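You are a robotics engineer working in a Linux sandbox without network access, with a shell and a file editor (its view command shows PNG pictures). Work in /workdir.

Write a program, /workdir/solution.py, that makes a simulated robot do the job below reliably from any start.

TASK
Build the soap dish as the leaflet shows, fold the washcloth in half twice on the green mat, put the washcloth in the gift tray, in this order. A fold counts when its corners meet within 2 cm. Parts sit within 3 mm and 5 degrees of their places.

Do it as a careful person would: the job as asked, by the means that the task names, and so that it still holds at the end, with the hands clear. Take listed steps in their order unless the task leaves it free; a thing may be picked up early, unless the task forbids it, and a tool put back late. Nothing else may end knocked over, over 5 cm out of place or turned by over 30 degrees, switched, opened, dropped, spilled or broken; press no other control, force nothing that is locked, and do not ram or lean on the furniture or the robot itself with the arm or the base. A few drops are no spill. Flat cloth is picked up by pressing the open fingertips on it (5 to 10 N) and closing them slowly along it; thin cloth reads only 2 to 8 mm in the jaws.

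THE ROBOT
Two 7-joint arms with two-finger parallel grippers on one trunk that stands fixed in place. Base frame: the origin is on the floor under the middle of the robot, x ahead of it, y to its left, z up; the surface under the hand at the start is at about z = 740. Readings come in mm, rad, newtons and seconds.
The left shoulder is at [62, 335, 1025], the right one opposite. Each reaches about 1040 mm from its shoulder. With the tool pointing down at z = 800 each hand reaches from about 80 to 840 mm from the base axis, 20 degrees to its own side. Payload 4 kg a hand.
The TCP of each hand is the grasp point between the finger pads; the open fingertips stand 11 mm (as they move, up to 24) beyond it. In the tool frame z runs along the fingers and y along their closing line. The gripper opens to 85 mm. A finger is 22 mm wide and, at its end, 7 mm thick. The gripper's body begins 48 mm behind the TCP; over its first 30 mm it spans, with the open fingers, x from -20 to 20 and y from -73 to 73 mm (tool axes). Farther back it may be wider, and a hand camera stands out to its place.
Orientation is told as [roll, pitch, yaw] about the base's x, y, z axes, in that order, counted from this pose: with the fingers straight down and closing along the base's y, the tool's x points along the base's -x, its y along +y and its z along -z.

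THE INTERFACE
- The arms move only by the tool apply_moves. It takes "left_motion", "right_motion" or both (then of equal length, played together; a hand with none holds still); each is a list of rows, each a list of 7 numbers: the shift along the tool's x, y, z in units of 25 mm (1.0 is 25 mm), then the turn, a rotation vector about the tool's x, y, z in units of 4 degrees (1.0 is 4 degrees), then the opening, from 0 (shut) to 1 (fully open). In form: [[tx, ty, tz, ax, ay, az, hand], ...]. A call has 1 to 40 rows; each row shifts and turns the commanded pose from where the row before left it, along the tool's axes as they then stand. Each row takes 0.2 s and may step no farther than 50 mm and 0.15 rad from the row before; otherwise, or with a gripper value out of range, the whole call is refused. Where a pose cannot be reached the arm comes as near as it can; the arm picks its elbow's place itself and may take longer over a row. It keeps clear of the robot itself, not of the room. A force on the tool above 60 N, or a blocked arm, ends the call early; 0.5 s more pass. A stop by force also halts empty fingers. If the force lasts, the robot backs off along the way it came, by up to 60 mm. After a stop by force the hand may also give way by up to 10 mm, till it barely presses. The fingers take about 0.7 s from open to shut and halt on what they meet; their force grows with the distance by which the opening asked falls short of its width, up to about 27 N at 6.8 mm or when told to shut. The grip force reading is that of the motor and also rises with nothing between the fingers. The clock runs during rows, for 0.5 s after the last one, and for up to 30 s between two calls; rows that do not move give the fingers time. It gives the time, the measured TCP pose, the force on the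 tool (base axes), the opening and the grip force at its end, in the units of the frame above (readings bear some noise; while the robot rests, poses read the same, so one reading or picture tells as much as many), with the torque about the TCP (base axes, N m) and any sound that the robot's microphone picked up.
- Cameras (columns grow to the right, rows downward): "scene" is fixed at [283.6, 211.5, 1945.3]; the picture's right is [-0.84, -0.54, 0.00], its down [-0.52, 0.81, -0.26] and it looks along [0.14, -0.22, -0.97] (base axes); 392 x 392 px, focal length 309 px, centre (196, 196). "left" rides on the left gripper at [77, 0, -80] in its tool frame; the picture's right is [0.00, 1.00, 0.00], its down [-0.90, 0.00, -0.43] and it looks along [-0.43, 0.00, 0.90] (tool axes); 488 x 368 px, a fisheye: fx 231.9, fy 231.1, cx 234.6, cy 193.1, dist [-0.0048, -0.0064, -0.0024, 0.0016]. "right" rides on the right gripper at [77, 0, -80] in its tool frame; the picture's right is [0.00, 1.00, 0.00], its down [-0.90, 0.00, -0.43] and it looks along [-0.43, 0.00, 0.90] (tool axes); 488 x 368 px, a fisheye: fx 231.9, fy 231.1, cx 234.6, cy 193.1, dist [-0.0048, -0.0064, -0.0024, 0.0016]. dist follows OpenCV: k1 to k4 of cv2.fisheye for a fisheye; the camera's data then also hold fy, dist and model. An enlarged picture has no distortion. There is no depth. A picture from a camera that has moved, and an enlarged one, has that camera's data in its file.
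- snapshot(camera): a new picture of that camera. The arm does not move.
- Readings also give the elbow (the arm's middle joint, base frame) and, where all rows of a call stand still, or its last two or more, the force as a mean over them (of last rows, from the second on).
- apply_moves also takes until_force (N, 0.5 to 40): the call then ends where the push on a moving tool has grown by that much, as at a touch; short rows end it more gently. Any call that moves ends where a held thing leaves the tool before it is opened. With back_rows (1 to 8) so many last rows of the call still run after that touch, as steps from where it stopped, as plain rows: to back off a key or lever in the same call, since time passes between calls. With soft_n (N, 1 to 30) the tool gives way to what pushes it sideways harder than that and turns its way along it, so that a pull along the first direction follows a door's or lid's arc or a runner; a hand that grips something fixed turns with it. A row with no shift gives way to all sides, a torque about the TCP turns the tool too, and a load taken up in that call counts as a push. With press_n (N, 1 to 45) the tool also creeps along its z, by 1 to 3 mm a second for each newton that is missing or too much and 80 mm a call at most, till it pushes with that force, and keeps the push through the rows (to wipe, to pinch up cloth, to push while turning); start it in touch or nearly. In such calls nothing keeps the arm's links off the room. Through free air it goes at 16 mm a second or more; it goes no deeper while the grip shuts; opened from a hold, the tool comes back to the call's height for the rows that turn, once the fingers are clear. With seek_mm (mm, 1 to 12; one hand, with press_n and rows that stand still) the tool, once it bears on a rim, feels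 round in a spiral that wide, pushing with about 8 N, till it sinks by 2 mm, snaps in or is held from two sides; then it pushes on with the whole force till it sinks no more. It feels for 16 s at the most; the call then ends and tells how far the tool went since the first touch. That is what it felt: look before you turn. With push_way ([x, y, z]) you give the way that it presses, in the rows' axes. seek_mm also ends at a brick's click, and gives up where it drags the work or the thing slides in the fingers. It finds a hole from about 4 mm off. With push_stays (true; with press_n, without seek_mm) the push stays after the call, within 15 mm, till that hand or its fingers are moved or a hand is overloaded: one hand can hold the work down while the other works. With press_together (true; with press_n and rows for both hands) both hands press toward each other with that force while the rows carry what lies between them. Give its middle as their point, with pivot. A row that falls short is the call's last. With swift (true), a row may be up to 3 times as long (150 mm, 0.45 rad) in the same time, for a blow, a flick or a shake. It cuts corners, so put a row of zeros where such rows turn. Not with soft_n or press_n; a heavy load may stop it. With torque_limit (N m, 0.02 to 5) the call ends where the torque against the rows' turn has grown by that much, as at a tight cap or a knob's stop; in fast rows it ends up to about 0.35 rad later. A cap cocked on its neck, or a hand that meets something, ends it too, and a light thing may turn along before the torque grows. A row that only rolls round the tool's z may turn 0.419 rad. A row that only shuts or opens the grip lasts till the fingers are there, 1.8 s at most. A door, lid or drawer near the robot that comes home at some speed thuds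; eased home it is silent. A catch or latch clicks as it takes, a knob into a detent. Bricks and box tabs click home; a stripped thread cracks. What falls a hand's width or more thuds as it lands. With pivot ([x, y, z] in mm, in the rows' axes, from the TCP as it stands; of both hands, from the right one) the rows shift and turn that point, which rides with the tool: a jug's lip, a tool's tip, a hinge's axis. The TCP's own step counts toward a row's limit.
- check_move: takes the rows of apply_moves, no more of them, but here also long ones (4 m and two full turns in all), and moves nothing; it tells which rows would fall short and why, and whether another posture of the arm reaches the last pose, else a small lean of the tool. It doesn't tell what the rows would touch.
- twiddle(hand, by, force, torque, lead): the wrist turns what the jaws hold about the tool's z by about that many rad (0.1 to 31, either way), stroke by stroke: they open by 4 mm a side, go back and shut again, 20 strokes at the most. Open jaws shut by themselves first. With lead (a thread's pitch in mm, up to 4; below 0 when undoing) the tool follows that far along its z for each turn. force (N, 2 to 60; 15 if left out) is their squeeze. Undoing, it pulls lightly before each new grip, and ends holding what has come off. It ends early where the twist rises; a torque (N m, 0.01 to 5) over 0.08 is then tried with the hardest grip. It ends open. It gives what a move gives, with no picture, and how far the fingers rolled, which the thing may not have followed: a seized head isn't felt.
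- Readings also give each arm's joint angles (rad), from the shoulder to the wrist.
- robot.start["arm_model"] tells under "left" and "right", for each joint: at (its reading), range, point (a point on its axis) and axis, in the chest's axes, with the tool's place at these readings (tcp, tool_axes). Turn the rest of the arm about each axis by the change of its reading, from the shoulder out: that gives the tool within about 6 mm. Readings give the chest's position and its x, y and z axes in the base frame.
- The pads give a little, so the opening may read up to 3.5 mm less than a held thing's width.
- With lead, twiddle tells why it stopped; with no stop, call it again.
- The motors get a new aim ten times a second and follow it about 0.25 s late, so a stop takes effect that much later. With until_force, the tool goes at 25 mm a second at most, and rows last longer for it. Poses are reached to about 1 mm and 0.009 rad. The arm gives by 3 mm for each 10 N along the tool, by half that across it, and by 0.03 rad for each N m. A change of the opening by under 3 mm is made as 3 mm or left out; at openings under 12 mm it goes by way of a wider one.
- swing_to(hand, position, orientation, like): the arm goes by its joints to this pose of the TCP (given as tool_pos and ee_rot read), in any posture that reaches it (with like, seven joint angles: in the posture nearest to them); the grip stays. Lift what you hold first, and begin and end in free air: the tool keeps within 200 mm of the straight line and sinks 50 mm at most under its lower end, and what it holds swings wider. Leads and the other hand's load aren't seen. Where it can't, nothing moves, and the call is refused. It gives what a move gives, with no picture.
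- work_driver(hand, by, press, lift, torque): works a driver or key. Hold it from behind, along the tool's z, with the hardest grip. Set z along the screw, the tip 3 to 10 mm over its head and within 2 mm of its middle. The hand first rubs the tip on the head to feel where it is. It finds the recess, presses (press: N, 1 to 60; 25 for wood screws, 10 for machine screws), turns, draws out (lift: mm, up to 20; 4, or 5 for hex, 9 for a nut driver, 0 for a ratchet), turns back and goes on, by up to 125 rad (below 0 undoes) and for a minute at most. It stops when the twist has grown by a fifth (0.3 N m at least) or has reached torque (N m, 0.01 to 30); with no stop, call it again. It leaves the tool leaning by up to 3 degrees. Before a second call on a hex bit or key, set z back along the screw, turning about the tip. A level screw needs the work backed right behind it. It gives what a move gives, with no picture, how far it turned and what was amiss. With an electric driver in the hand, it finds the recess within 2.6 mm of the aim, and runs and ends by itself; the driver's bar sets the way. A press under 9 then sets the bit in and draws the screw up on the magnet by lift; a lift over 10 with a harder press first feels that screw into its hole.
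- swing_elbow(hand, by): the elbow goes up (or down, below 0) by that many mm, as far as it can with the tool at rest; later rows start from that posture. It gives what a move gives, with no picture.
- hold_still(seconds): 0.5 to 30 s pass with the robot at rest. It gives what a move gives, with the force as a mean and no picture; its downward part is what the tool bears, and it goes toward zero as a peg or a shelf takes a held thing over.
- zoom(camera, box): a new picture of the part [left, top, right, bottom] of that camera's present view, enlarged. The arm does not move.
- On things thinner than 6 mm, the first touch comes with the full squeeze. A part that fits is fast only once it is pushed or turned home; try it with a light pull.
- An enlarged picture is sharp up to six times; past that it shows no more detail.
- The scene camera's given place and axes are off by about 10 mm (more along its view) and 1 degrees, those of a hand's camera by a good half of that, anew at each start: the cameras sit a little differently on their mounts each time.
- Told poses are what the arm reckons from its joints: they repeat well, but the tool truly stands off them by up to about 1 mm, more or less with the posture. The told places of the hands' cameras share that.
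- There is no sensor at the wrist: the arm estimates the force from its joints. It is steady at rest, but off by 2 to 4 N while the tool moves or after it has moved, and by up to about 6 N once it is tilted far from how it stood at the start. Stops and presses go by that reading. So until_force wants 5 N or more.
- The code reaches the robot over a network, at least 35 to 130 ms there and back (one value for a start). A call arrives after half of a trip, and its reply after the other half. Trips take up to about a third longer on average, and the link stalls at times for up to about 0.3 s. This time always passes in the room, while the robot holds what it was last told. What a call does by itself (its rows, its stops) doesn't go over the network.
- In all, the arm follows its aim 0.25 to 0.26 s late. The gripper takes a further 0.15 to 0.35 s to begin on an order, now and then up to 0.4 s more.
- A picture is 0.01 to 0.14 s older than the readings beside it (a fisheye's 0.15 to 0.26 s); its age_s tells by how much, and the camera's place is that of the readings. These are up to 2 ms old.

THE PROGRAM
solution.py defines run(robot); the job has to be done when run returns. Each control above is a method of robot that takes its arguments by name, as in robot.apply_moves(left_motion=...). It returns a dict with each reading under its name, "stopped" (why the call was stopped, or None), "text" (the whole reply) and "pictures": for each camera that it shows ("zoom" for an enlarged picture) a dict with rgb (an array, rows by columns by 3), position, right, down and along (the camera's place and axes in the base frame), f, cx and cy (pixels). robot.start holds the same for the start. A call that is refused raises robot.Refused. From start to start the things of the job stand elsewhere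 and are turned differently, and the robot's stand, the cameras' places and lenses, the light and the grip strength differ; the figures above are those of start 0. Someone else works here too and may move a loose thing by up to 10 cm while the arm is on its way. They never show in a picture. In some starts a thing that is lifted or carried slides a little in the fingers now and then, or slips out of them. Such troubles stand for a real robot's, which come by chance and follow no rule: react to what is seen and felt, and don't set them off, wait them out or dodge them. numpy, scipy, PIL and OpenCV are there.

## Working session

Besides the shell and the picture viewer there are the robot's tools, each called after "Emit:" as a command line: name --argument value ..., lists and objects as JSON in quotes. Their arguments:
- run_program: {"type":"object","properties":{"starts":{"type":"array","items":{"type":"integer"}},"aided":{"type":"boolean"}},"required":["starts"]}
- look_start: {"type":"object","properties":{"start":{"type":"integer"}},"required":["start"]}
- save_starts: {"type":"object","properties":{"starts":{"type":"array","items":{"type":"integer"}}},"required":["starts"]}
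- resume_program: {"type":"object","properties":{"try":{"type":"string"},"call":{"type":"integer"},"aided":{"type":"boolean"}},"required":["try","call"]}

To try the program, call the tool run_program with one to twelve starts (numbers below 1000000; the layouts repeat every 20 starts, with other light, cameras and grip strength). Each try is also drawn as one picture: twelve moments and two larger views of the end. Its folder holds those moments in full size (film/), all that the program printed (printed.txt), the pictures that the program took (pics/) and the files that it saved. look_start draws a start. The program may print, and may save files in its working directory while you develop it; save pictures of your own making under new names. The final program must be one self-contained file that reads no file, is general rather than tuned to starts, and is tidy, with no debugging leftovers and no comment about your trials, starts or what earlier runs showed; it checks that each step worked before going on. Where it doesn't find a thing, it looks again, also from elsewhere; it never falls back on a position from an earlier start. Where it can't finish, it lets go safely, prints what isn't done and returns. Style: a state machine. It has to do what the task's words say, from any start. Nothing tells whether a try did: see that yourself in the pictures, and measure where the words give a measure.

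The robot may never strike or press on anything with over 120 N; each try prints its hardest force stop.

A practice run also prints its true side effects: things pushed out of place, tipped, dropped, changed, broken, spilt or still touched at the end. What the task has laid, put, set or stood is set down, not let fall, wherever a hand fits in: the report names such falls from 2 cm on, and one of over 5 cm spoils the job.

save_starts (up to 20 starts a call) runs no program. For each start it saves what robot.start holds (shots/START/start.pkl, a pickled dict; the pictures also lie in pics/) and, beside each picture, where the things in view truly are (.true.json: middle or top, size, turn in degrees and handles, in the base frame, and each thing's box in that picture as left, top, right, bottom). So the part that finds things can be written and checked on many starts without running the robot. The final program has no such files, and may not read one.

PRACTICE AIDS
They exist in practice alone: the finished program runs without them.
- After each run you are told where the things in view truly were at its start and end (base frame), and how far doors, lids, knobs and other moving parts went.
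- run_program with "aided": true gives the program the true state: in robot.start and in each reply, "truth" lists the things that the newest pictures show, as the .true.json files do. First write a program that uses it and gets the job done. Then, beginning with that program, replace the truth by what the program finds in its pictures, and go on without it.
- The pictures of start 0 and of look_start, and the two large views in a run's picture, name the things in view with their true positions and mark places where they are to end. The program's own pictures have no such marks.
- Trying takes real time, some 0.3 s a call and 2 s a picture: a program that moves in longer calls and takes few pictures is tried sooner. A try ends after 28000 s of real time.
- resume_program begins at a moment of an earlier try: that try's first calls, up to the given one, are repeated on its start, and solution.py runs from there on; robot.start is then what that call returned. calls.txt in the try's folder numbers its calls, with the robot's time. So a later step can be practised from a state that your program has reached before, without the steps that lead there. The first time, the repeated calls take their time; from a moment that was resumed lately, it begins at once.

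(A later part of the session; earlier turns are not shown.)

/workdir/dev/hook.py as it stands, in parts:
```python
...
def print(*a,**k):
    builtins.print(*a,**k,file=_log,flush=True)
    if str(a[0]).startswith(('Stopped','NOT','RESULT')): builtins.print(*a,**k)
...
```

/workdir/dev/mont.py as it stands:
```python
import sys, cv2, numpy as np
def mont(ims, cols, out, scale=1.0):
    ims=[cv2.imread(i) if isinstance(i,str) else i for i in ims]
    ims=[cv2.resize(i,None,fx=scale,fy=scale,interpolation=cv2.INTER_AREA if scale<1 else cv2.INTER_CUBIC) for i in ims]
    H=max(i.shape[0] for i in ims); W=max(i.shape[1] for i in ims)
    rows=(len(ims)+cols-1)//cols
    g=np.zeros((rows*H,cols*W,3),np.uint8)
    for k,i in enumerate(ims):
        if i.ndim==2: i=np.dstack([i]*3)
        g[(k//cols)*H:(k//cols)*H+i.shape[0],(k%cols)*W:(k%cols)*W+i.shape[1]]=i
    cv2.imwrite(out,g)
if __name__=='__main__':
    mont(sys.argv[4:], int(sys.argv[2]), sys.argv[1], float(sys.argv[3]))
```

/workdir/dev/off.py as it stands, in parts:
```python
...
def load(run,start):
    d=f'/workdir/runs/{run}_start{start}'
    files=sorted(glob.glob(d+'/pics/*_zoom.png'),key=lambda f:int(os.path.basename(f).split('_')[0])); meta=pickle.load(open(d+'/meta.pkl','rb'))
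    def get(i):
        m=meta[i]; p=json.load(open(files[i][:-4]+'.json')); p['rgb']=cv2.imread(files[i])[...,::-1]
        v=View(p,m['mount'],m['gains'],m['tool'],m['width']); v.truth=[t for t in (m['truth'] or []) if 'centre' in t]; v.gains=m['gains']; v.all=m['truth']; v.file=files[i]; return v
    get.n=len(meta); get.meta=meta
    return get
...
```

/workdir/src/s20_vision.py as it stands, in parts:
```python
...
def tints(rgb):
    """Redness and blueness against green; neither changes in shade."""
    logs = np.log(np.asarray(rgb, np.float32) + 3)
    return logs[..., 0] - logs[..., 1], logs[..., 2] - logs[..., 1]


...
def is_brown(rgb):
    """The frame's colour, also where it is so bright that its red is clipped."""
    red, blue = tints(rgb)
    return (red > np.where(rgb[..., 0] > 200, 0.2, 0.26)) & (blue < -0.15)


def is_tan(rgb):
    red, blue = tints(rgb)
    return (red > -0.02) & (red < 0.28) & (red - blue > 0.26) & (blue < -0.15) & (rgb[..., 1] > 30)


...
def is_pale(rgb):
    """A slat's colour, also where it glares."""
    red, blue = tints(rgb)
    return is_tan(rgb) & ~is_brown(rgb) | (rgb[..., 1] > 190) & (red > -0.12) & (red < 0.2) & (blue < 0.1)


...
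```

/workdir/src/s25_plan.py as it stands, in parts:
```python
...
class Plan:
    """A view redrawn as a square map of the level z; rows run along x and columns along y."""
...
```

Emit:
resume_program --try "051_start112" --call 105 --aided true

```text
start 112: the program ran to its end; ended at 1236 s after 694 calls; force stops 0; side effects: none; picture: runs/060_start112/film.png
truly, at the start (base frame, mm): soap dish frame middle [420.0, -295.0, 748.0], turned -84.0 degrees; wooden slat middle [740.0, -215.0, 754.0], turned 95.0 degrees; wooden slat middle [702.0, -218.0, 754.0], turned 95.0 degrees; wooden slat middle [664.0, -221.0, 754.0], turned 95.0 degrees; wooden slat middle [626.0, -225.0, 754.0], turned 95.0 degrees; wooden slat middle [588.0, -228.0, 754.0], turned 95.0 degrees; wooden slat middle [551.0, -231.0, 754.0], turned 95.0 degrees; violet soap bar middle [653.0, -316.0, 757.0], turned -175.0 degrees; washcloth middle [608.0, 115.0, 761.0], its own corners [[644.0, 52.0, 743.0], [566.0, 126.0, 743.0], [558.0, 240.0, 747.0], [733.0, 107.0, 745.0]], 40% lying open; green mat top [734.0, -180.0, 740.0], turned 90.0 degrees; gift tray top [649.0, -269.0, 745.0], turned -175.0 degrees; gift tray middle [649.0, -269.0, 752.0], turned -175.0 degrees
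truly, at the end (base frame, mm): soap dish frame middle [421.0, -292.0, 748.0], turned -84.0 degrees; wooden slat middle [417.0, -253.0, 759.0], turned 6.0 degrees; wooden slat middle [420.0, -279.0, 759.0], turned 6.0 degrees; wooden slat middle [424.0, -331.0, 759.0], turned 6.0 degrees; wooden slat middle [428.0, -357.0, 759.0], turned 6.0 degrees; wooden slat middle [422.0, -305.0, 759.0], turned 6.0 degrees; wooden slat middle [415.0, -227.0, 759.0], turned 6.0 degrees; violet soap bar middle [420.0, -291.0, 780.0], turned -84.0 degrees; washcloth middle [608.0, 115.0, 761.0], its own corners [[644.0, 52.0, 743.0], [566.0, 126.0, 743.0], [558.0, 240.0, 747.0], [733.0, 107.0, 745.0]], 40% lying open; green mat top [734.0, -180.0, 740.0], turned 90.0 degrees; gift tray top [649.0, -269.0, 745.0], turned -175.0 degrees; gift tray middle [649.0, -269.0, 752.0], turned -175.0 degrees
RESULT [(-1, -1, 40, 0, 0)] 7 {'inspect_d': 40, 'find_part': 39, 'pick_part': 39, 'set_slat': 40, 'put_aside': 37, 'inspect_s': 2}
```

```bash
cd /workdir; grep -v '\[view' runs/060_start112/log.txt | cut -c1-130 | head -70
```

```text
    work [531.    56.26]
plan_work
inspect_dish 160.4
    frame [ 0.8  2.5 -0.1] grade 0.99
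    seated? -65 [ 0.5 -0.1 -0. ] -0.001 0.93
    seated? -39 [-0.4  0.1  0. ] 0.004 0.82
    seated? -13 [0.4 0.4 0. ] -0.001 0.82
    seated? 39 [-0.2 -0.1 -0. ] 0.001 0.72
    patch [ 408. -300.] 0.1 39 11
grab_lump 162.3
    patch [ 401. -300.] 0.1 24 10
find_parts 163.8
    tray [ 0.2 -0.4] grade 1.00 2
pick_part 166.5
    close 0.85 [ 626.85 -225.57  752.22    0.      0.      1.66] 9.0 (0, 12, 22, 7, 0, 0, 0)
    take -0.3 11.9
set_slat 177.2
    held [ 0.2  0.4 -0. ] 0.44
    slipped? [7.1 1.8 4. ] 0.09 0.51
put_aside 181.2
    aside [ 635.89 -230.43  780.03   -0.     -0.      3.23]
inspect_dish 190.7
    frame [-0.   0.3  0.1] grade 1.00
find_parts 193.4
    tray [0.2 0.3] grade 1.00 2
pick_part 196.2
    close 1.00 [ 634.48 -231.25  752.49    0.     -0.01    0.09] 9.0 (0, 12, 22, 7, 0, 0, 0)
    take 0.0 11.9
set_slat 204.3
    held [ 0.4  0.4 -0. ] 0.44
    slipped? [8. 2. 7.] -0.0 0.46
put_aside 207.1
    aside [ 635.87 -230.22  780.76   -0.01    0.      3.23]
inspect_dish 216.8
    frame [-0.   0.1 -0.1] grade 1.00
find_parts 219.5
    tray [-0.1 -0.4] grade 1.00 2
pick_part 222.3
    close 1.00 [ 635.42 -229.33  752.8     0.     -0.01    0.09] 9.0 (0, 12, 22, 7, 0, 0, 0)
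    take 0.4 11.9
set_slat 231.2
    held [1.1 0.6 0. ] 0.45
    slipped? [7.8 2.3 5.5] 0.03 0.37
put_aside 233.9
    aside [ 636.14 -230.23  781.26    0.      0.      3.23]
inspect_dish 243.6
    frame [ 0.4 -0.2  0. ] grade 0.99
    patch [ 409. -300.] 0.1 39 11
find_parts 246.4
    tray [-0.1  0.2] grade 1.00 2
pick_part 249.1
    close 1.00 [ 635.93 -229.49  753.49    0.     -0.03    0.1 ] 9.0 (0, 12, 22, 7, 0, 0, 0)
    take -0.1 11.9
set_slat 257.9
    held [ 0.8  1.2 -0. ] 0.44
    slipped? [8.3 2.9 8.3] -0.05 0.52
put_aside 260.6
    aside [ 674.96 -226.33  780.81   -0.     -0.      3.23]
inspect_dish 270.5
    frame [-0.1  0.2 -0. ] grade 1.00
    patch [ 408. -300.] 0.11 35 11
find_parts 273.4
    tray [ 0.7 -0.1] grade 1.00 2
pick_part 276.2
    close 0.94 [ 675.22 -225.88  752.35    0.     -0.01    0.09] 9.0 (0, 12, 22, 7, 0, 0, 0)
    take 0.2 11.9
set_slat 285.1
    held [ 1.  1. -0.] 0.44
    slipped? [7.2 2.3 5.6] 0.01 0.50
put_aside 288.1
```

```bash
cd /workdir; cat > /tmp/a.py <<'E'
import sys; sys.path.insert(0,'/workdir/dev')
from off import *
g=load('060',112)
ims=[]
for i in (0,1):
    v=g(i); plan=Plan(v,[420,-295],90,760,0.5)
    im=plan.rgb[...,::-1].clip(0,255).astype(np.uint8)
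    ims+= [im, np.dstack([is_tan(plan.rgb)*255,is_pale(plan.rgb)*255,is_brown(plan.rgb)*255]).astype(np.uint8)]
    r,b=tints(plan.rgb); print(r[120:250:12,166],b[120:250:12,166],plan.rgb[120:250:12,166,0].round(), r[112:120:3,140:200:20].ravel(), b[112:120:3,140:200:20].ravel())
cv2.imwrite('/workdir/v/a.png',np.hstack(ims))
E
python3 /tmp/a.py; grep -v '\[view' runs/060_start112/log.txt | tail -62 | cut -c1-120 | head -40
```

```text
[0.24 0.23 0.22 0.22 0.23 0.23 0.22 0.21 0.2  0.19 0.16] [-0.48 -0.45 -0.44 -0.43 -0.43 -0.44 -0.43 -0.4  -0.4  -0.4  -0.35] [166. 176. 180. 184. 184. 185. 196. 206. 210. 220. 242.] [0.55 0.53 0.55 0.59 0.31 0.55 0.59 0.25 0.55] [-0.49 -0.54 -0.48 -0.53 -0.48 -0.49 -0.56 -0.49 -0.45]
[0.23 0.23 0.23 0.22 0.22 0.22 0.22 0.21 0.19 0.17 0.17] [-0.45 -0.44 -0.45 -0.43 -0.42 -0.43 -0.44 -0.4  -0.39 -0.37 -0.37] [186. 185. 183. 190. 199. 205. 204. 211. 220. 246. 249.] [0.53 0.51 0.5  0.55 0.41 0.59 0.56 0.23 0.48] [-0.44 -0.38 -0.37 -0.46 -0.49 -0.47 -0.51 -0.43 -0.32]
    frame [ 0.2  0.1 -0. ] grade 1.00
    patch [ 403. -300.] 0.17 26 10
find_parts 1144.1
    tray [ 0.7 -0.3] grade 1.00 2
pick_part 1146.8
    close 0.99 [ 655.65 -227.66  753.13    0.     -0.02    0.09] 9.0 (0, 12, 22, 7, 0, 0, 0)
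    take 0.2 11.9
set_slat 1155.4
    held [ 0.3  0.7 -0. ] 0.44
    slipped? [9.3 2.4 9.1] -0.02 0.67
    frame [-0.2 -0.1 -0. ] grade 0.98
    correction [ -8.36  -4.09 -34.89   0.    -0.02  -0.01]
  !! strained {'right': array([ 6.06, -3.41, 13.29,  0.01,  0.02,  0.  ])}
    short by [ 6.  -2.8 18.2]
set_slat 1162.4
    held [-0.4  1.3 -0. ] 0.61
    slipped? [0.1 1.2 6.5] 0.06 0.80
    frame [-0.2  0.1 -0. ] grade 0.96
    correction [  0.74  -0.76 -25.85   0.     0.01   0.  ]
    short by [ 0.3 -0.1  9.9]
set_slat 1167.1
    held [-0.3  1.  -0. ] 0.53
    slipped? [-0.1  0.9  7. ] 0.05 0.80
    frame [-0.2  0.  -0. ] grade 0.96
    correction [ -1.4   -1.07 -32.95   0.     0.05   0.  ]
    short by [-0.5  0.2 15.7]
put_aside 1171.6
    aside [ 616.93 -231.43  781.18   -0.      0.      3.22]
inspect_dish 1181.2
    frame [0.1 0.1 0. ] grade 0.99
    seated? 13 [ 0.  -0.2 -0. ] 0.008 0.79
find_parts 1187.6
    tray [0.1 0.2] grade 1.00 2
pick_part 1190.4
    close 1.00 [ 615.99 -231.54  753.5     0.     -0.03    0.09] 9.0 (0, 12, 22, 7, 0, 0, 0)
    take 0.1 11.9
set_slat 1198.8
    held [0.2 0.5 0. ] 0.95
    frame [-0.2  0.1  0. ] grade 0.96
    correction [  0.08  -0.15 -25.89  -0.01   0.    -0.  ]
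```

View /workdir/v/a.png

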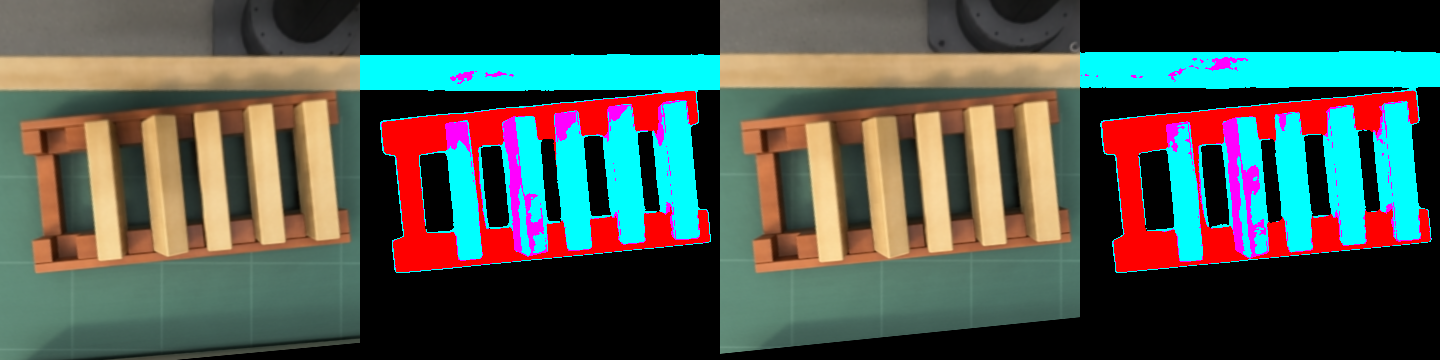

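```bash
cd /workdir; wc -l src/*; cat src/s10_head* src/s15_world* src/s20_vision*
```

```text
   72 src/s10_head.py
   26 src/s15_world.py
  129 src/s20_vision.py
   89 src/s25_plan.py
  195 src/s27_shapes.py
  141 src/s30_arms.py
  398 src/s40_dish.py
  126 src/s50_outline.py
  423 src/s60_cloth.py
   83 src/s90_job.py
 1682 total
"""Builds the soap dish, folds the washcloth in half twice and lays it in the gift tray.

Lengths are mm and angles rad, in the robot's base frame.
A pose is [x, y, z, roll, pitch, yaw].
"""
import copy
import itertools
import math
from collections import namedtuple

import cv2
import numpy as np
from scipy import ndimage
from scipy.optimize import least_squares
from scipy.spatial.transform import Rotation

PI = math.pi


# ---------------------------------------------------------------- geometry

def pose(x, y, z, yaw=0.0, pitch=0.0, roll=0.0):
    return np.array([x, y, z, roll, pitch, yaw], float)


def raised(place, height):
    return place + pose(0, 0, height)


def axes_of(place):
    """The axes of a thing at this pose, as columns."""
    return Rotation.from_euler('xyz', place[3:]).as_matrix()


def tool_axes(place):
    """The axes of a tool at this pose, as columns."""
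    return axes_of(place) * [-1, 1, -1]


def unit(angle):
    return np.array([math.cos(angle), math.sin(angle)])


def heading(vector):
    return math.atan2(vector[1], vector[0])


def wrap(angle, period=2 * PI):
    return (angle + period / 2) % period - period / 2


def turned(vector, angle):
    c, s = unit(angle)
    return np.asarray(vector) @ np.array([[c, s], [-s, c]])


def length(vector):
    return np.linalg.norm(vector, axis=-1)


def placed(points, place):
    """Points given in a thing's own axes, in the base frame."""
    return points @ axes_of(place).T + place[:3]


def follow(place, start, end):
    """Where a pose goes that is fixed to a thing which moves from start to end."""
    turn = axes_of(end) @ axes_of(start).T
    roll, pitch, yaw = Rotation.from_matrix(turn @ axes_of(place)).as_euler('xyz')
    rough = place[5] + end[5] - start[5]
    return pose(*(end[:3] + turn @ (place[:3] - start[:3])), rough + wrap(yaw - rough), pitch, roll)


# ---------------------------------------------------------------- the robot and the table

HANDS = ('left', 'right')
SIDE = {'left': 1, 'right': -1}
SHOULDER = {hand: np.array([62.0, 335.0 * SIDE[hand], 1025.0]) for hand in HANDS}
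ARM_FOLDED = 250.0              # shoulder to wrist, at the least
ARM_REACH = 712.0               # ... and at the most
HAND_LENGTH = 310.0             # wrist to TCP
FULL_WIDTH = 85.0
CAMERA = np.array([77.0, 0.0, -80.0])
CAMERA_AXES = np.array([[0.0, 1.0, 0.0], [-0.902, 0.0, -0.431], [-0.431, 0.0, 0.902]]).T

MAT = 740.0
MAT_TINT = (-0.36, -0.13)
MAT_GRID = np.array([48.67, 50.53])


def tip_depth(width):
    """How far the fingertips stand beyond the TCP at this opening."""
    return 24.0 - 13.0 * (width / FULL_WIDTH) ** 2.5


class Trouble(Exception):
    """The job can't go on."""


# ---------------------------------------------------------------- pictures

def tints(rgb):
    """Redness and blueness against green; neither changes in shade."""
    logs = np.log(np.asarray(rgb, np.float32) + 3)
    return logs[..., 0] - logs[..., 1], logs[..., 2] - logs[..., 1]


def is_green(rgb):
    red, blue = tints(rgb)
    return (red < -0.15) & (blue < 0.1)


def is_brown(rgb):
    """The frame's colour, also where it is so bright that its red is clipped."""
    red, blue = tints(rgb)
    return (red > np.where(rgb[..., 0] > 200, 0.2, 0.26)) & (blue < -0.15)


def is_tan(rgb):
    red, blue = tints(rgb)
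    return (red > -0.02) & (red < 0.28) & (red - blue > 0.26) & (blue < -0.15) & (rgb[..., 1] > 30)


def is_violet(rgb):
    red, blue = tints(rgb)
    return (red > 0.08) & (blue > 0.2)


def is_pink(rgb):
    red, blue = tints(rgb)
    return (red > 0.12) & (blue > -0.13) & (blue < 0.7 * red) & (rgb[..., 0] > 40)


def is_glaring(rgb):
    """The cloth's colour where it is so bright that its red is clipped."""
    red, blue = tints(rgb)
    return (rgb[..., 1] > 175) & (red > -0.08) & (blue > -0.08)


def is_white(rgb):
    red, blue = tints(rgb)
    return (red > -0.12) & (red < 0.13) & (abs(blue + 0.04) < 0.14) & (rgb[..., 1] > 60)


def is_pale(rgb):
    """A slat's colour, also where it glares."""
    red, blue = tints(rgb)
    return is_tan(rgb) & ~is_brown(rgb) | (rgb[..., 1] > 190) & (red > -0.12) & (red < 0.2) & (blue < 0.1)


def is_part(rgb):
    return is_pale(rgb) | is_violet(rgb)


def is_goods(rgb):
    return is_tan(rgb) | is_violet(rgb) | is_pink(rgb)


def is_nothing(rgb):
    return np.zeros(rgb.shape[:-1], bool)


def rays_meet(boxes, eye, points):
    """Which rays from the eye through the points meet any of the boxes."""
    rays = (points - eye)[:, None, :]
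    rays = np.where(abs(rays) < 1e-9, 1e-9, rays)
    first, second = (boxes[:, 0] - eye) / rays, (boxes[:, 1] - eye) / rays
    enter, leave = np.minimum(first, second).max(2), np.maximum(first, second).min(2)
    return ((enter < leave) & (leave > 0)).any(1)


class View:
    """An enlarged picture with its camera and the gripper before it.

    mount is the camera's true shift and turn from its told place; gains undo its colour cast.
    """

    def __init__(self, picture, mount, gains, tool, width):
        self.tool, self.width = tool, width
        self.rgb = cv2.GaussianBlur(picture['rgb'].astype(np.float32), (0, 0), 0.6) * gains
        self.focal = picture['f']
        self.centre = np.array([picture['cx'], picture['cy']]) - 0.5
        self.told_eye = np.array(picture['position'], float)
        self.told_axes = np.column_stack([picture['right'], picture['down'], picture['along']])
        self.remount(mount)

    def remount(self, mount):
        self.eye = self.told_eye + self.told_axes @ mount[:3]
        self.axes = self.told_axes @ Rotation.from_rotvec(mount[3:]).as_matrix()

    def project(self, points):
        local = (points - self.eye) @ self.axes
        return self.centre + self.focal * local[..., :2] / np.maximum(local[..., 2:], 1.0)

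    def shows(self, points):
        """Which points lie within the picture."""
        pixels = self.project(points)
        return ((pixels > 4) & (pixels < np.array(self.rgb.shape[1::-1]) - 5)).all(-1)

    def on_level(self, pixels, z):
        """Where the rays through these pixels meet the level z."""
        rays = np.column_stack([(pixels - self.centre) / self.focal, np.ones(len(pixels))]) @ self.axes.T
        return self.eye + rays * (z - self.eye[2]) / rays[:, 2:]

    def behind_fingers(self, points):
        """Which points the camera's own gripper hides."""
        axes, inner, tip = tool_axes(self.tool), self.width / 2 - 0.3, tip_depth(self.width) + 2
        boxes = [[[-12.5, side * inner, -100], [12.5, side * (inner + 14), tip]] for side in (-1, 1)]
        boxes += [[[-20, side * (inner + 2), -100], [20, side * 80, tip - 35]] for side in (-1, 1)]
        boxes.append([[-40, -40, -150], [22, 40, -46]])
        return rays_meet(np.sort(boxes, axis=1), (self.eye - self.tool[:3]) @ axes, (points - self.tool[:3]) @ axes)

    def without(self, parts):
        """This view with the parts blanked out."""
        hidden = np.zeros(self.rgb.shape[:2], np.uint8)
        for shape, place in parts:
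            corners = placed(shape.points + 1.5 * np.sign(shape.points), place)
            cv2.fillConvexPoly(hidden, cv2.convexHull(self.project(corners).round().astype(np.int32)), 1)
        view = copy.copy(self)
        view.rgb = np.where(hidden[..., None], np.float32('nan'), self.rgb)
        return view

    def colours(self, pixels):
        """The colours at these pixels; black outside the picture."""
        grid = pixels.astype(np.float32)
        return cv2.remap(self.rgb, grid[..., 0], grid[..., 1], cv2.INTER_LINEAR)
```

```bash
cd /workdir; cat src/s25_plan* src/s27_shapes*
```

```text
# ---------------------------------------------------------------- plans: pictures seen from straight above

class Plan:
    """A view redrawn as a square map of the level z; rows run along x and columns along y."""

    def __init__(self, view, centre, half, z, grain=1.0):
        self.grain = grain
        self.origin = np.asarray(centre[:2], float) - half
        steps = np.arange(round(2 * half / grain)) * grain
        self.xy = self.origin + np.stack(np.meshgrid(steps, steps, indexing='ij'), -1)
        self.pixels = view.project(np.dstack([self.xy, np.full(self.xy.shape[:2], z)]))
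        self.rgb = view.colours(self.pixels)
        self.seen = np.pad(self.rgb[1:-1, 1:-1].any(2), 1)

    def disc(self, radius):
        size = 2 * round(radius / self.grain) + 1
        return cv2.getStructuringElement(cv2.MORPH_ELLIPSE, (size, size))

    def grown(self, mask, by):
        change = cv2.dilate if by > 0 else cv2.erode
        return change(mask.astype(np.uint8), self.disc(abs(by))) > 0

    def patches(self, mask):
        """The connected patches of a mask, the largest first."""
        labels, count = ndimage.label(mask)
        return sorted((labels == label + 1 for label in range(count)), key=np.sum, reverse=True)


def tight_box(points):
    """The middle, the direction of the long sides, the length and the width of the least box round points."""
    middle, size, degrees = cv2.minAreaRect(points.astype(np.float32))
    return np.array(middle), math.radians(degrees) + PI / 2 * (size[0] < size[1]), max(size), min(size)


def near_edge(view):
    """Where the mat begins along x."""
    plan = Plan(view, view.eye, 320, MAT, 2.0)
    return plan.xy[plan.grown(is_green(plan.rgb), -4).sum(1) > 20, 0, 0].min() - 4


def grid_marks(view):
    """Pixels that lie on the mat's printed lines, and for each the axis that its line crosses."""
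    plan = Plan(view, view.eye, 0.75 * (view.eye[2] - MAT), MAT, 0.5)
    bare = plan.grown(plan.grown(is_green(cv2.blur(plan.rgb, (5, 5))), 1), -7)
    shade = np.log(plan.rgb.sum(2) + 10)
    pixels, axes = [], []
    for axis in range(2):
        ridge = -ndimage.gaussian_filter1d(ndimage.uniform_filter1d(shade, 50, 1 - axis), 2.0, axis, order=2)
        ridge *= ndimage.minimum_filter1d(bare, 50, 1 - axis)
        if not ridge.any():
            continue
        peaks = (ridge == ndimage.maximum_filter1d(ridge, 61, axis)) & (ridge > 2.5 * ridge[ridge != 0].std())
        peaks &= np.indices(peaks.shape)[1 - axis] % 30 == 0
        pixels.extend(plan.pixels[peaks])
        axes.extend([axis] * peaks.sum())
    return np.reshape(pixels, (-1, 2)), np.array(axes, int)


def fit_mount(views):
    """Finds how a camera sits on its hand from views of the mat's grid. Gives None if they don't tell."""
    marks = [grid_marks(view) for view in views]
    if min(np.bincount(axes, minlength=2).min() for _, axes in marks) < 8:
        return None

    def offsets(mount, origin):
        found = []
        for view, (pixels, axes) in zip(views, marks):
            view.remount(mount)
            across = view.on_level(pixels, MAT)[np.arange(len(axes)), axes]
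            found.append(wrap(across - origin[axes], MAT_GRID[axes]))
        return np.concatenate(found)

    axes = np.concatenate([axes for _, axes in marks])
    phases = np.exp(2j * PI * offsets(np.zeros(6), np.zeros(2)) / MAT_GRID[axes])
    origin = [np.angle(phases[axes == axis].sum()) / (2 * PI) * MAT_GRID[axis] for axis in range(2)]
    guess = np.r_[np.zeros(6), origin]
    for tolerance in (6.0, 2.0, 0.6):
        guess = least_squares(lambda x: np.r_[offsets(x[:6], x[6:]), x[:3] / 30, x[3:6] * 20], guess,
                              loss='cauchy', f_scale=tolerance, x_scale=[1, 1, 1, 0.005, 0.005, 0.005, 1, 1]).x
    print('mount', guess[:3].round(2), np.degrees(guess[3:6]).round(2), len(axes), np.median(abs(offsets(guess[:6], guess[6:]))).round(2))  #DEV
    return guess[:6] if np.median(abs(offsets(guess[:6], guess[6:]))) < 1.0 else None


def fit_gains(views):
    """The factors on red, green and blue that give the mat its plain colour."""
    red, blue = np.median(tints(np.concatenate([view.rgb[is_green(view.rgb)] for view in views])), axis=1)
    return np.exp([MAT_TINT[0] - red, 0, MAT_TINT[1] - blue]).astype(np.float32)


# ---------------------------------------------------------------- rigid things

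class Shape:
    """A rigid thing made of boxes (pairs of opposite corners), with tests for three kinds of colour:
    its own, that of its background, and that of things which may cover it.
    Its outline is trusted only above the height lowest.
    """

    def __init__(self, boxes, colour, backing, cover, spacing, lowest=-math.inf):
        self.boxes = np.sort(np.array(boxes, float), axis=1)
        self.colour, self.backing, self.cover = colour, backing, cover
        self.half, self.top = self.boxes[:, 1, :2].max(0), self.boxes[:, 1, 2].max()
        points, ways = [], []
        for box, axis in itertools.product(self.boxes, range(3)):
            count = math.ceil((box[1, axis] - box[0, axis]) / spacing)
            steps = box[0, axis] + (np.arange(count) + 0.5) / count * (box[1, axis] - box[0, axis])
            for one, other in itertools.product(box[:, (axis + 1) % 3], box[:, (axis + 2) % 3]):
                edge = np.column_stack([steps, np.full(count, one), np.full(count, other)])
                points.append(np.roll(edge, axis, axis=1))
                ways.append(np.tile(np.eye(3)[axis], (count, 1)))
        points, ways = np.concatenate(points), np.concatenate(ways)
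        keep = points[:, 2] > lowest
        self.points, self.ways = points[keep], ways[keep]

    def outline(self, view, place):
        """Points of the outline that the view shows, and the outward ways there, in the shape's axes."""
        eye = (view.eye - place[:3]) @ axes_of(place)
        outward = np.cross(self.ways, self.points - eye)
        outward /= length(outward)[:, None] + 1e-9
        before, after = (rays_meet(self.boxes, eye, self.points + step * outward) for step in (-0.2, 0.2))
        outward *= np.where(before, 1, -1)[:, None]
        points, outward = self.points[before != after], outward[before != after]
        beyond = placed(points + 1.5 * outward, place)
        shown = (rays_meet(self.boxes, eye, points - 1.5 * outward) & ~rays_meet(self.boxes, eye, points + 1.5 * outward)
                 & ~view.behind_fingers(beyond) & view.shows(beyond))
        return points[shown], outward[shown]

    def stencils(self, yaw, grain):
        """Filters that average a plan over the shape's footprint, turned by yaw, and over a band around it."""
        count = math.ceil((length(self.boxes[..., :2]).max() + 14) / grain)
        local = turned(np.stack(np.mgrid[-count:count + 1, -count:count + 1], -1) * grain, -yaw)[..., None, :]
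        gap = np.maximum(self.boxes[:, 0, :2] - local, local - self.boxes[:, 1, :2]).max(-1).min(-1)
        return [(part / part.sum()).astype(np.float32) for part in (gap <= 0, (gap > 5) & (gap < 11))]

    def candidates(self, view, centre, half, z):
        """Rough poses at the height z at which the view shows something like this shape, the likeliest first."""
        grain = 2.0 if self.boxes.max() < 100 else 4.0
        plan = Plan(view, centre, half, z + self.top, grain)
        blank = np.isnan(plan.rgb[..., 0])
        masks = [np.where(blank, 0.6, test(plan.rgb) | self.cover(plan.rgb)).astype(np.float32)
                 for test in (self.colour, self.backing)]
        yaws = np.arange(36) * PI / 36
        scores = np.array([sum(cv2.filter2D(mask, -1, stencil, borderType=cv2.BORDER_CONSTANT)
                               for mask, stencil in zip(masks, self.stencils(yaw, grain))) - 1 for yaw in yaws])
        best, found = cv2.GaussianBlur(scores.max(0), (0, 0), 0.8), []
        while best.max() > 0.45 and len(found) < 16:
            cell = np.unravel_index(best.argmax(), best.shape)
            found.append(pose(*plan.xy[cell], z, yaws[scores[:, cell[0], cell[1]].argmax()]))
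            local = abs(turned(plan.xy - plan.xy[cell], -found[-1][5]))
            best[(local < self.half + [15, 7]).all(-1)] = 0
        return found

    def edges(self, view, place, reach):
        """Pairs the outline with the edges of the shape's colour that lie within reach of it.

        Gives the points, their outward ways, the edges' pixels, the ways in the picture (a pixel's width
        long, in mm), and which points have an edge. Points under a cover are left out.
        """
        points, outward = self.outline(view, place)
        if len(points) < 12:
            return None
        pixels = view.project(placed(points, place))
        ways = view.project(placed(points + outward, place)) - pixels
        scale = length(ways)[:, None] + 1e-9
        ways /= scale
        margin = 3
        half = int(np.clip(reach * np.median(scale), 2, 60)) + margin
        steps = np.arange(-half, half + 1)
        middle = steps[margin:-margin]
        strips = view.colours(pixels[:, None] + steps[None, :, None] * ways[:, None])
        blank = ndimage.maximum_filter1d(np.isnan(strips[..., 0]), 2 * margin + 1)[:, margin:-margin]
        strips = np.nan_to_num(strips)
        tint = np.stack(tints(strips), -1)
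        score = length(tint[:, 4:] - tint[:, :-4])[:, 1:-1] * (1 - 0.5 * abs(middle) / half)
        score *= self.colour(strips)[:, :-2 * margin] & self.backing(strips)[:, 2 * margin:] & ~blank
        best, found = score.argmax(1), score.max(1) > 0.08
        hues = strips[np.arange(len(points))[:, None], best[:, None] + np.arange(2 * margin + 1)]
        hues -= hues.mean(-1, keepdims=True)
        contrast = hues[:, :1] - hues[:, -1:]
        share = ((hues - hues[:, -1:]) * contrast).sum(-1) / ((contrast ** 2).sum(-1) + 1e-9)
        offset = middle[best] - margin - 0.5 + np.clip(share, 0, 1).sum(1)
        bare = found | ~(self.cover(strips[:, half]) | blank[:, half - margin])
        return [part[bare] for part in (points, outward, pixels + offset[:, None] * ways, ways / scale, found)]

    def fit(self, view, guess, slack, reach, partly=False):
        """Moves a pose till the outline lies on the picture's edges; slack tells how far each part may be off.

        Gives the pose and a grade from 0 to 1: the share of the outline that matches, as a mean over its
        four sides or, if the shape is only partly in sight, over all that shows.
        """
        def misses(change):
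            return ((view.project(placed(points, guess + change * slack)) - edges) * ways).sum(1)

        change = np.zeros(6)
        for span in (reach, reach, reach / 2, 2.0, 1.2):
            pairs = self.edges(view, guess + change * slack, span)
            if pairs is None or pairs[-1].sum() < 12:
                return guess, 0.0
            points, outward, edges, ways, found = pairs
            tolerance = max(span / 2, 1.8 * np.median(length(ways)))
            for _ in range(5):
                miss = misses(change)
                slopes = np.column_stack([(misses(change + 1e-3 * step) - miss) / 1e-3 for step in np.eye(6)])
                weighted = slopes.T * found / (1 + (2 * miss / tolerance) ** 2)
                change -= np.linalg.solve(weighted @ slopes + np.eye(6), weighted @ miss + change)
        matched = found & (abs(misses(change)) < tolerance + 0.1)
        sides = np.round(np.arctan2(outward[:, 1], outward[:, 0]) / (PI / 2)) % 4
        shares = [matched[sides == side].mean() if (sides == side).sum() >= 5 else 0.0 for side in range(4)]
        return guess + change * slack, matched.mean() if partly else np.mean(shares)

    def find(self, view, yaw):
        """All poses at which the view shows this shape standing on the mat, turned end for end to lie near a yaw."""
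        fits = [self.fit(view, guess, LYING, 8.0) for guess in self.candidates(view, view.eye, 330, MAT)]
        return [np.r_[place[:5], yaw + wrap(place[5] - yaw, PI)] for place, grade in fits if grade > GOOD_GRADE]


def block(size, colour, spacing, lowest=-math.inf):
    half = np.array(size) / 2
    return Shape([[-half, half]], colour, lambda rgb: ~colour(rgb), is_nothing, spacing, lowest)


def frame_boxes():
    boxes = []
    for side in (-1, 1):
        boxes.append([[-81, side * 34.3, 0], [81, side * 39, 17]])
        boxes.append([[-81, side * 22.2, 0], [81, side * 34.3, POCKET_FLOOR]])
        boxes.append([[side * 69, -22.2, 0], [side * 79, 22.2, 8.8]])
        for start, end in zip([-81] + [u + 6.8 for u in POCKETS], [u - 6.8 for u in POCKETS] + [81]):
            boxes.append([[start, side * 22.2, POCKET_FLOOR], [end, side * 34.3, 17]])
    return boxes


POCKETS = (-65, -39, -13, 13, 39, 65)
POCKET_FLOOR = 10.0
TRAY_FLOOR = 745.0
FRAME = Shape(frame_boxes(), is_brown, is_green, is_part, 2.0, lowest=9.5)
TRAY = Shape([[[-134, -109, 0], [134, 109, 24]]], is_white, is_green, is_goods, 5.0, lowest=5)
TRAY_HOLLOW = Shape([[[-129, -104, 0], [129, 104, 24]]], is_white, is_white, is_goods, 5.0, lowest=5)
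SLAT = block((66.6, 11.8, 18), is_tan, 1.0)
SEATED_SLAT = block((66.6, 11.8, 18), is_pale, 1.0, lowest=0)
TOPPLED_SLAT = block((66.6, 17.8, 12), is_tan, 1.0)
SOAP = block((77.4, 51.4, 25), is_violet, 1.5)

GOOD_GRADE = 0.6
LYING = pose(20, 20, 0.2, 0.3)              # slack of a thing that lies flat at a known height
KNOWN = pose(0.3, 0.3, 0.2, 0.004)           # ... that has just been measured
LOOSE = pose(20, 20, 4, 0.3, 0.1)           # ... that may lie on something
GRIPPED = pose(10, 10, 0.1, 0.01, 0.005)    # ... that sits in the fingers as it was taken
SLIPPED = pose(10, 10, 4, 0.01, 0.2)        # ... that has moved in them


Part = namedtuple('Part', 'shape place')


def best_fit(view, shapes, guess):
    """The part, of any of these shapes, that best matches a view near a guessed pose, and its grade."""
    fits = [(shape, *shape.fit(view, guess, LOOSE, 8.0)) for shape in shapes]
    return max(((Part(shape, place), grade * (place[2] - shape.top > MAT - 9)) for shape, place, grade in fits),
               key=lambda fit: fit[1])


def seat(frame, pocket):
    """The pose of a slat in this pocket of the frame."""
    return pose(*placed(np.array([pocket, 0, POCKET_FLOOR + SLAT.top]), frame), frame[5] + PI / 2)


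def flanks(view, slat):
    """The colours from 4 mm within to 4 mm beyond each long side of a slat at this pose, near its middle."""
    points, outward = SLAT.outline(view, slat)
    steps = np.linspace(-4, 4, 33)[:, None]
    sides = [(abs(points[:, 0]) < 14) & (side * outward[:, 1] > 0.5) for side in (-1, 1)]
    return [np.median(view.colours(view.project(placed(points[side, None] + steps * outward[side, None], slat))), axis=0)
            for side in sides if side.any()]


def overhang(flank):
    """How far the wood stands out over the mat beyond where it should end."""
    redness = flank[:, 0] - math.exp(MAT_TINT[0] + 0.03) * flank[:, 1]
    return 8 * (redness > max(0.5 * redness[4:8].mean(), 5)).mean() - 4


def soap_seat(frame):
    return raised(frame, POCKET_FLOOR + 2 * SLAT.top + SOAP.top)
```

```bash
cd /workdir; cat src/s30_arms*
```

```text
# ---------------------------------------------------------------- arms

READY = {'left': pose(430, 230, 1000, PI), 'right': pose(430, -330, 1000, PI)}
PARKED = {'left': pose(330, 400, 1000, PI), 'right': pose(330, -400, 1000, PI)}


def bearing(hand, point):
    return heading(np.asarray(point[:2]) - SHOULDER[hand][:2])


def wrist_yaw(hand, point, yaw, period=PI):
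    """Of the yaws that differ from this one by whole periods, the one in the middle of the wrist's range."""
    middle = bearing(hand, point) + PI
    return middle + wrap(yaw - middle, period)


def shortfall(hand, place):
    """How far the wrist would have to be beyond its reach, outward or inward, at this pose."""
    span = length(place[:3] - HAND_LENGTH * tool_axes(place)[:, 2] - SHOULDER[hand])
    return max(span - ARM_REACH, ARM_FOLDED - span, 0.0)


def lookout(point, height, yaw, pitch=0.2):
    """The pose that puts the hand's camera this high over a point of the mat."""
    place = pose(point[0], point[1], MAT + height, yaw, pitch)
    place[:3] -= tool_axes(place) @ CAMERA
    return place


def within_reach(hand, place):
    """This pose, pitched no more than the arm needs to reach it, or as helps most."""
    options = [place + pose(0, 0, 0, pitch=pitch) for pitch in sorted(np.arange(-11, 12) * 0.05, key=abs)]
    return min(options, key=lambda option: shortfall(hand, option))


class Arms:
    """Both arms with their grippers and cameras."""

    def __init__(self, robot):
        self.robot = robot
        self.reading = robot.hold_still(seconds=0.5)
        self.asked = {hand: min(self.width(hand), FULL_WIDTH) for hand in HANDS}
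        self.mount = {hand: np.zeros(6) for hand in HANDS}
        self.gains = {hand: np.ones(3, np.float32) for hand in HANDS}
        self.strained = set()
        self.lens = {hand: robot.snapshot(camera=hand)['pictures'][hand] for hand in HANDS}

    def width(self, hand):
        return self.reading[hand + '_width']

    def place(self, hand):
        """The measured pose, with a yaw that counts the wrist's whole turns."""
        point = self.reading[hand + '_tool_pos']
        roll, pitch, yaw = self.reading[hand + '_ee_rot']
        rough = PI + bearing(hand, point) - SIDE[hand] * self.reading[hand + '_joint angles'][6]
        return pose(*point, rough + wrap(yaw - rough), pitch, roll)

    def play(self, paths, **options):
        """Plays (pose, width) paths of equal length. Gives the reason if that was stopped."""
        for first in range(0, len(next(iter(paths.values()))), 40):
            motions = {}
            for hand, path in paths.items():
                before, rows = self.place(hand), []
                for place, width in path[first:first + 40]:
                    axes = tool_axes(before)
                    shift = (place[:3] - before[:3]) @ axes / 25
                    turn = Rotation.from_matrix(axes.T @ tool_axes(place)).as_rotvec(degrees=True) / 4
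                    rows.append([*shift.tolist(), *turn.tolist(), float(width) / FULL_WIDTH])
                    before, self.asked[hand] = place, width
                motions[hand + '_motion'] = rows
            self.reading = self.robot.apply_moves(**motions, **options)
            for line in self.reading['text'].split('\n'):  #DEV
                if any(w in line for w in ('reach', 'heard', 'sound', 'left the', 'blocked', 'above')): print('  !!', line[:170])  #DEV
            if self.reading['stopped']:
                return self.reading['stopped']
            misses = {hand: self.place(hand) - path[:first + 40][-1][0] for hand, path in paths.items()}
            if not options:
                self.strained |= {hand for hand, miss in misses.items() if length(miss[:3]) > 10 or length(miss[3:]) > 0.06}
                if any(length(m[:3]) > 10 or length(m[3:]) > 0.06 for m in misses.values()): print('  !! strained', misses)  #DEV
            if any(length(miss[:3]) > 15 for miss in misses.values()):
                return 'fell short'
        return None

    def move(self, routes, width=None, step=40.0, rest=0, **options):
        """Takes each hand along straight lines through its poses, in step with the other hand."""
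        paths = {hand: [] for hand in routes}
        starts = {hand: self.place(hand) for hand in routes}
        for goals in zip(*routes.values()):
            legs = {hand: goal - starts[hand] for hand, goal in zip(routes, goals)}
            count = math.ceil(max(max(length(leg[:3]) / step, length(leg[3:]) / 0.12, 1) for leg in legs.values()))
            for hand, leg in legs.items():
                opening = self.asked[hand] if width is None else width
                paths[hand] += [(starts[hand] + leg * (row + 1) / count, opening) for row in range(count)]
                starts[hand] = starts[hand] + leg
        return self.play({hand: path + path[-1:] * rest for hand, path in paths.items()}, **options)

    def go(self, hand, *goals, **options):
        return self.move({hand: goals}, **options)

    def travel(self, hand, goal, **options):
        """Goes to a pose, rising first if it lies higher and coming down last if it lies lower."""
        start = self.place(hand)
        climb = goal[2] - start[2]
        corner = raised(start, min(climb, 40)) if climb > 0 else raised(goal, min(-climb, 40))
        return self.go(hand, corner, goal, **options)

    def grip(self, hand, *widths, **options):
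        return self.play({hand: [(self.place(hand), width) for width in widths]}, **options)

    def swing(self, hand, goal):
        """Goes to a pose by the joints, ending with the elbow up and the wrist in the middle of its range."""
        for farther in (0, 100, 200):
            place = goal + pose(farther, 0, 0)
            try:
                self.reading = self.robot.swing_to(hand=hand, position=place[:3].tolist(),
                                                   orientation=place[3:].tolist(), like=[0, 0.4, 0, 1.5, 0, 1.2, 0])
                return
            except self.robot.Refused:
                self.go(hand, np.r_[place[:3], 0, 0, self.place(hand)[5]] + pose(100, 0, 0))

    def relax(self):
        """Lifts each arm that has fallen short of a pose, and gives it its plain posture again."""
        for hand in sorted(self.strained):
            place = self.place(hand)
            self.go(hand, raised(place, max(READY[hand][2] - 60 - place[2], 0)))
            self.swing(hand, PARKED[hand])
        self.strained = set()

    def look(self, hand, point, radius):
        """An enlarged view of what lies within the radius of a point."""
        place, lens = self.place(hand), self.lens[hand]
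        local = ((np.asarray(point[:3]) - place[:3]) @ tool_axes(place) - CAMERA) @ CAMERA_AXES
        off_axis = math.atan2(length(local[:2]), local[2])
        centre = [lens['cx'], lens['cy']] + lens['f'] * off_axis * unit(heading(local))
        half = min(lens['f'] * math.atan2(radius, length(local)), 170.0)
        centre = np.clip(centre, half + 8, np.array(lens['rgb'].shape[1::-1]) - half - 8)
        reply = self.robot.zoom(camera=hand, box=np.r_[centre - half, centre + half].tolist())
        self.truth = reply.get('truth')  #DEV
        return View(reply['pictures']['zoom'], self.mount[hand], self.gains[hand], place, self.width(hand))
```

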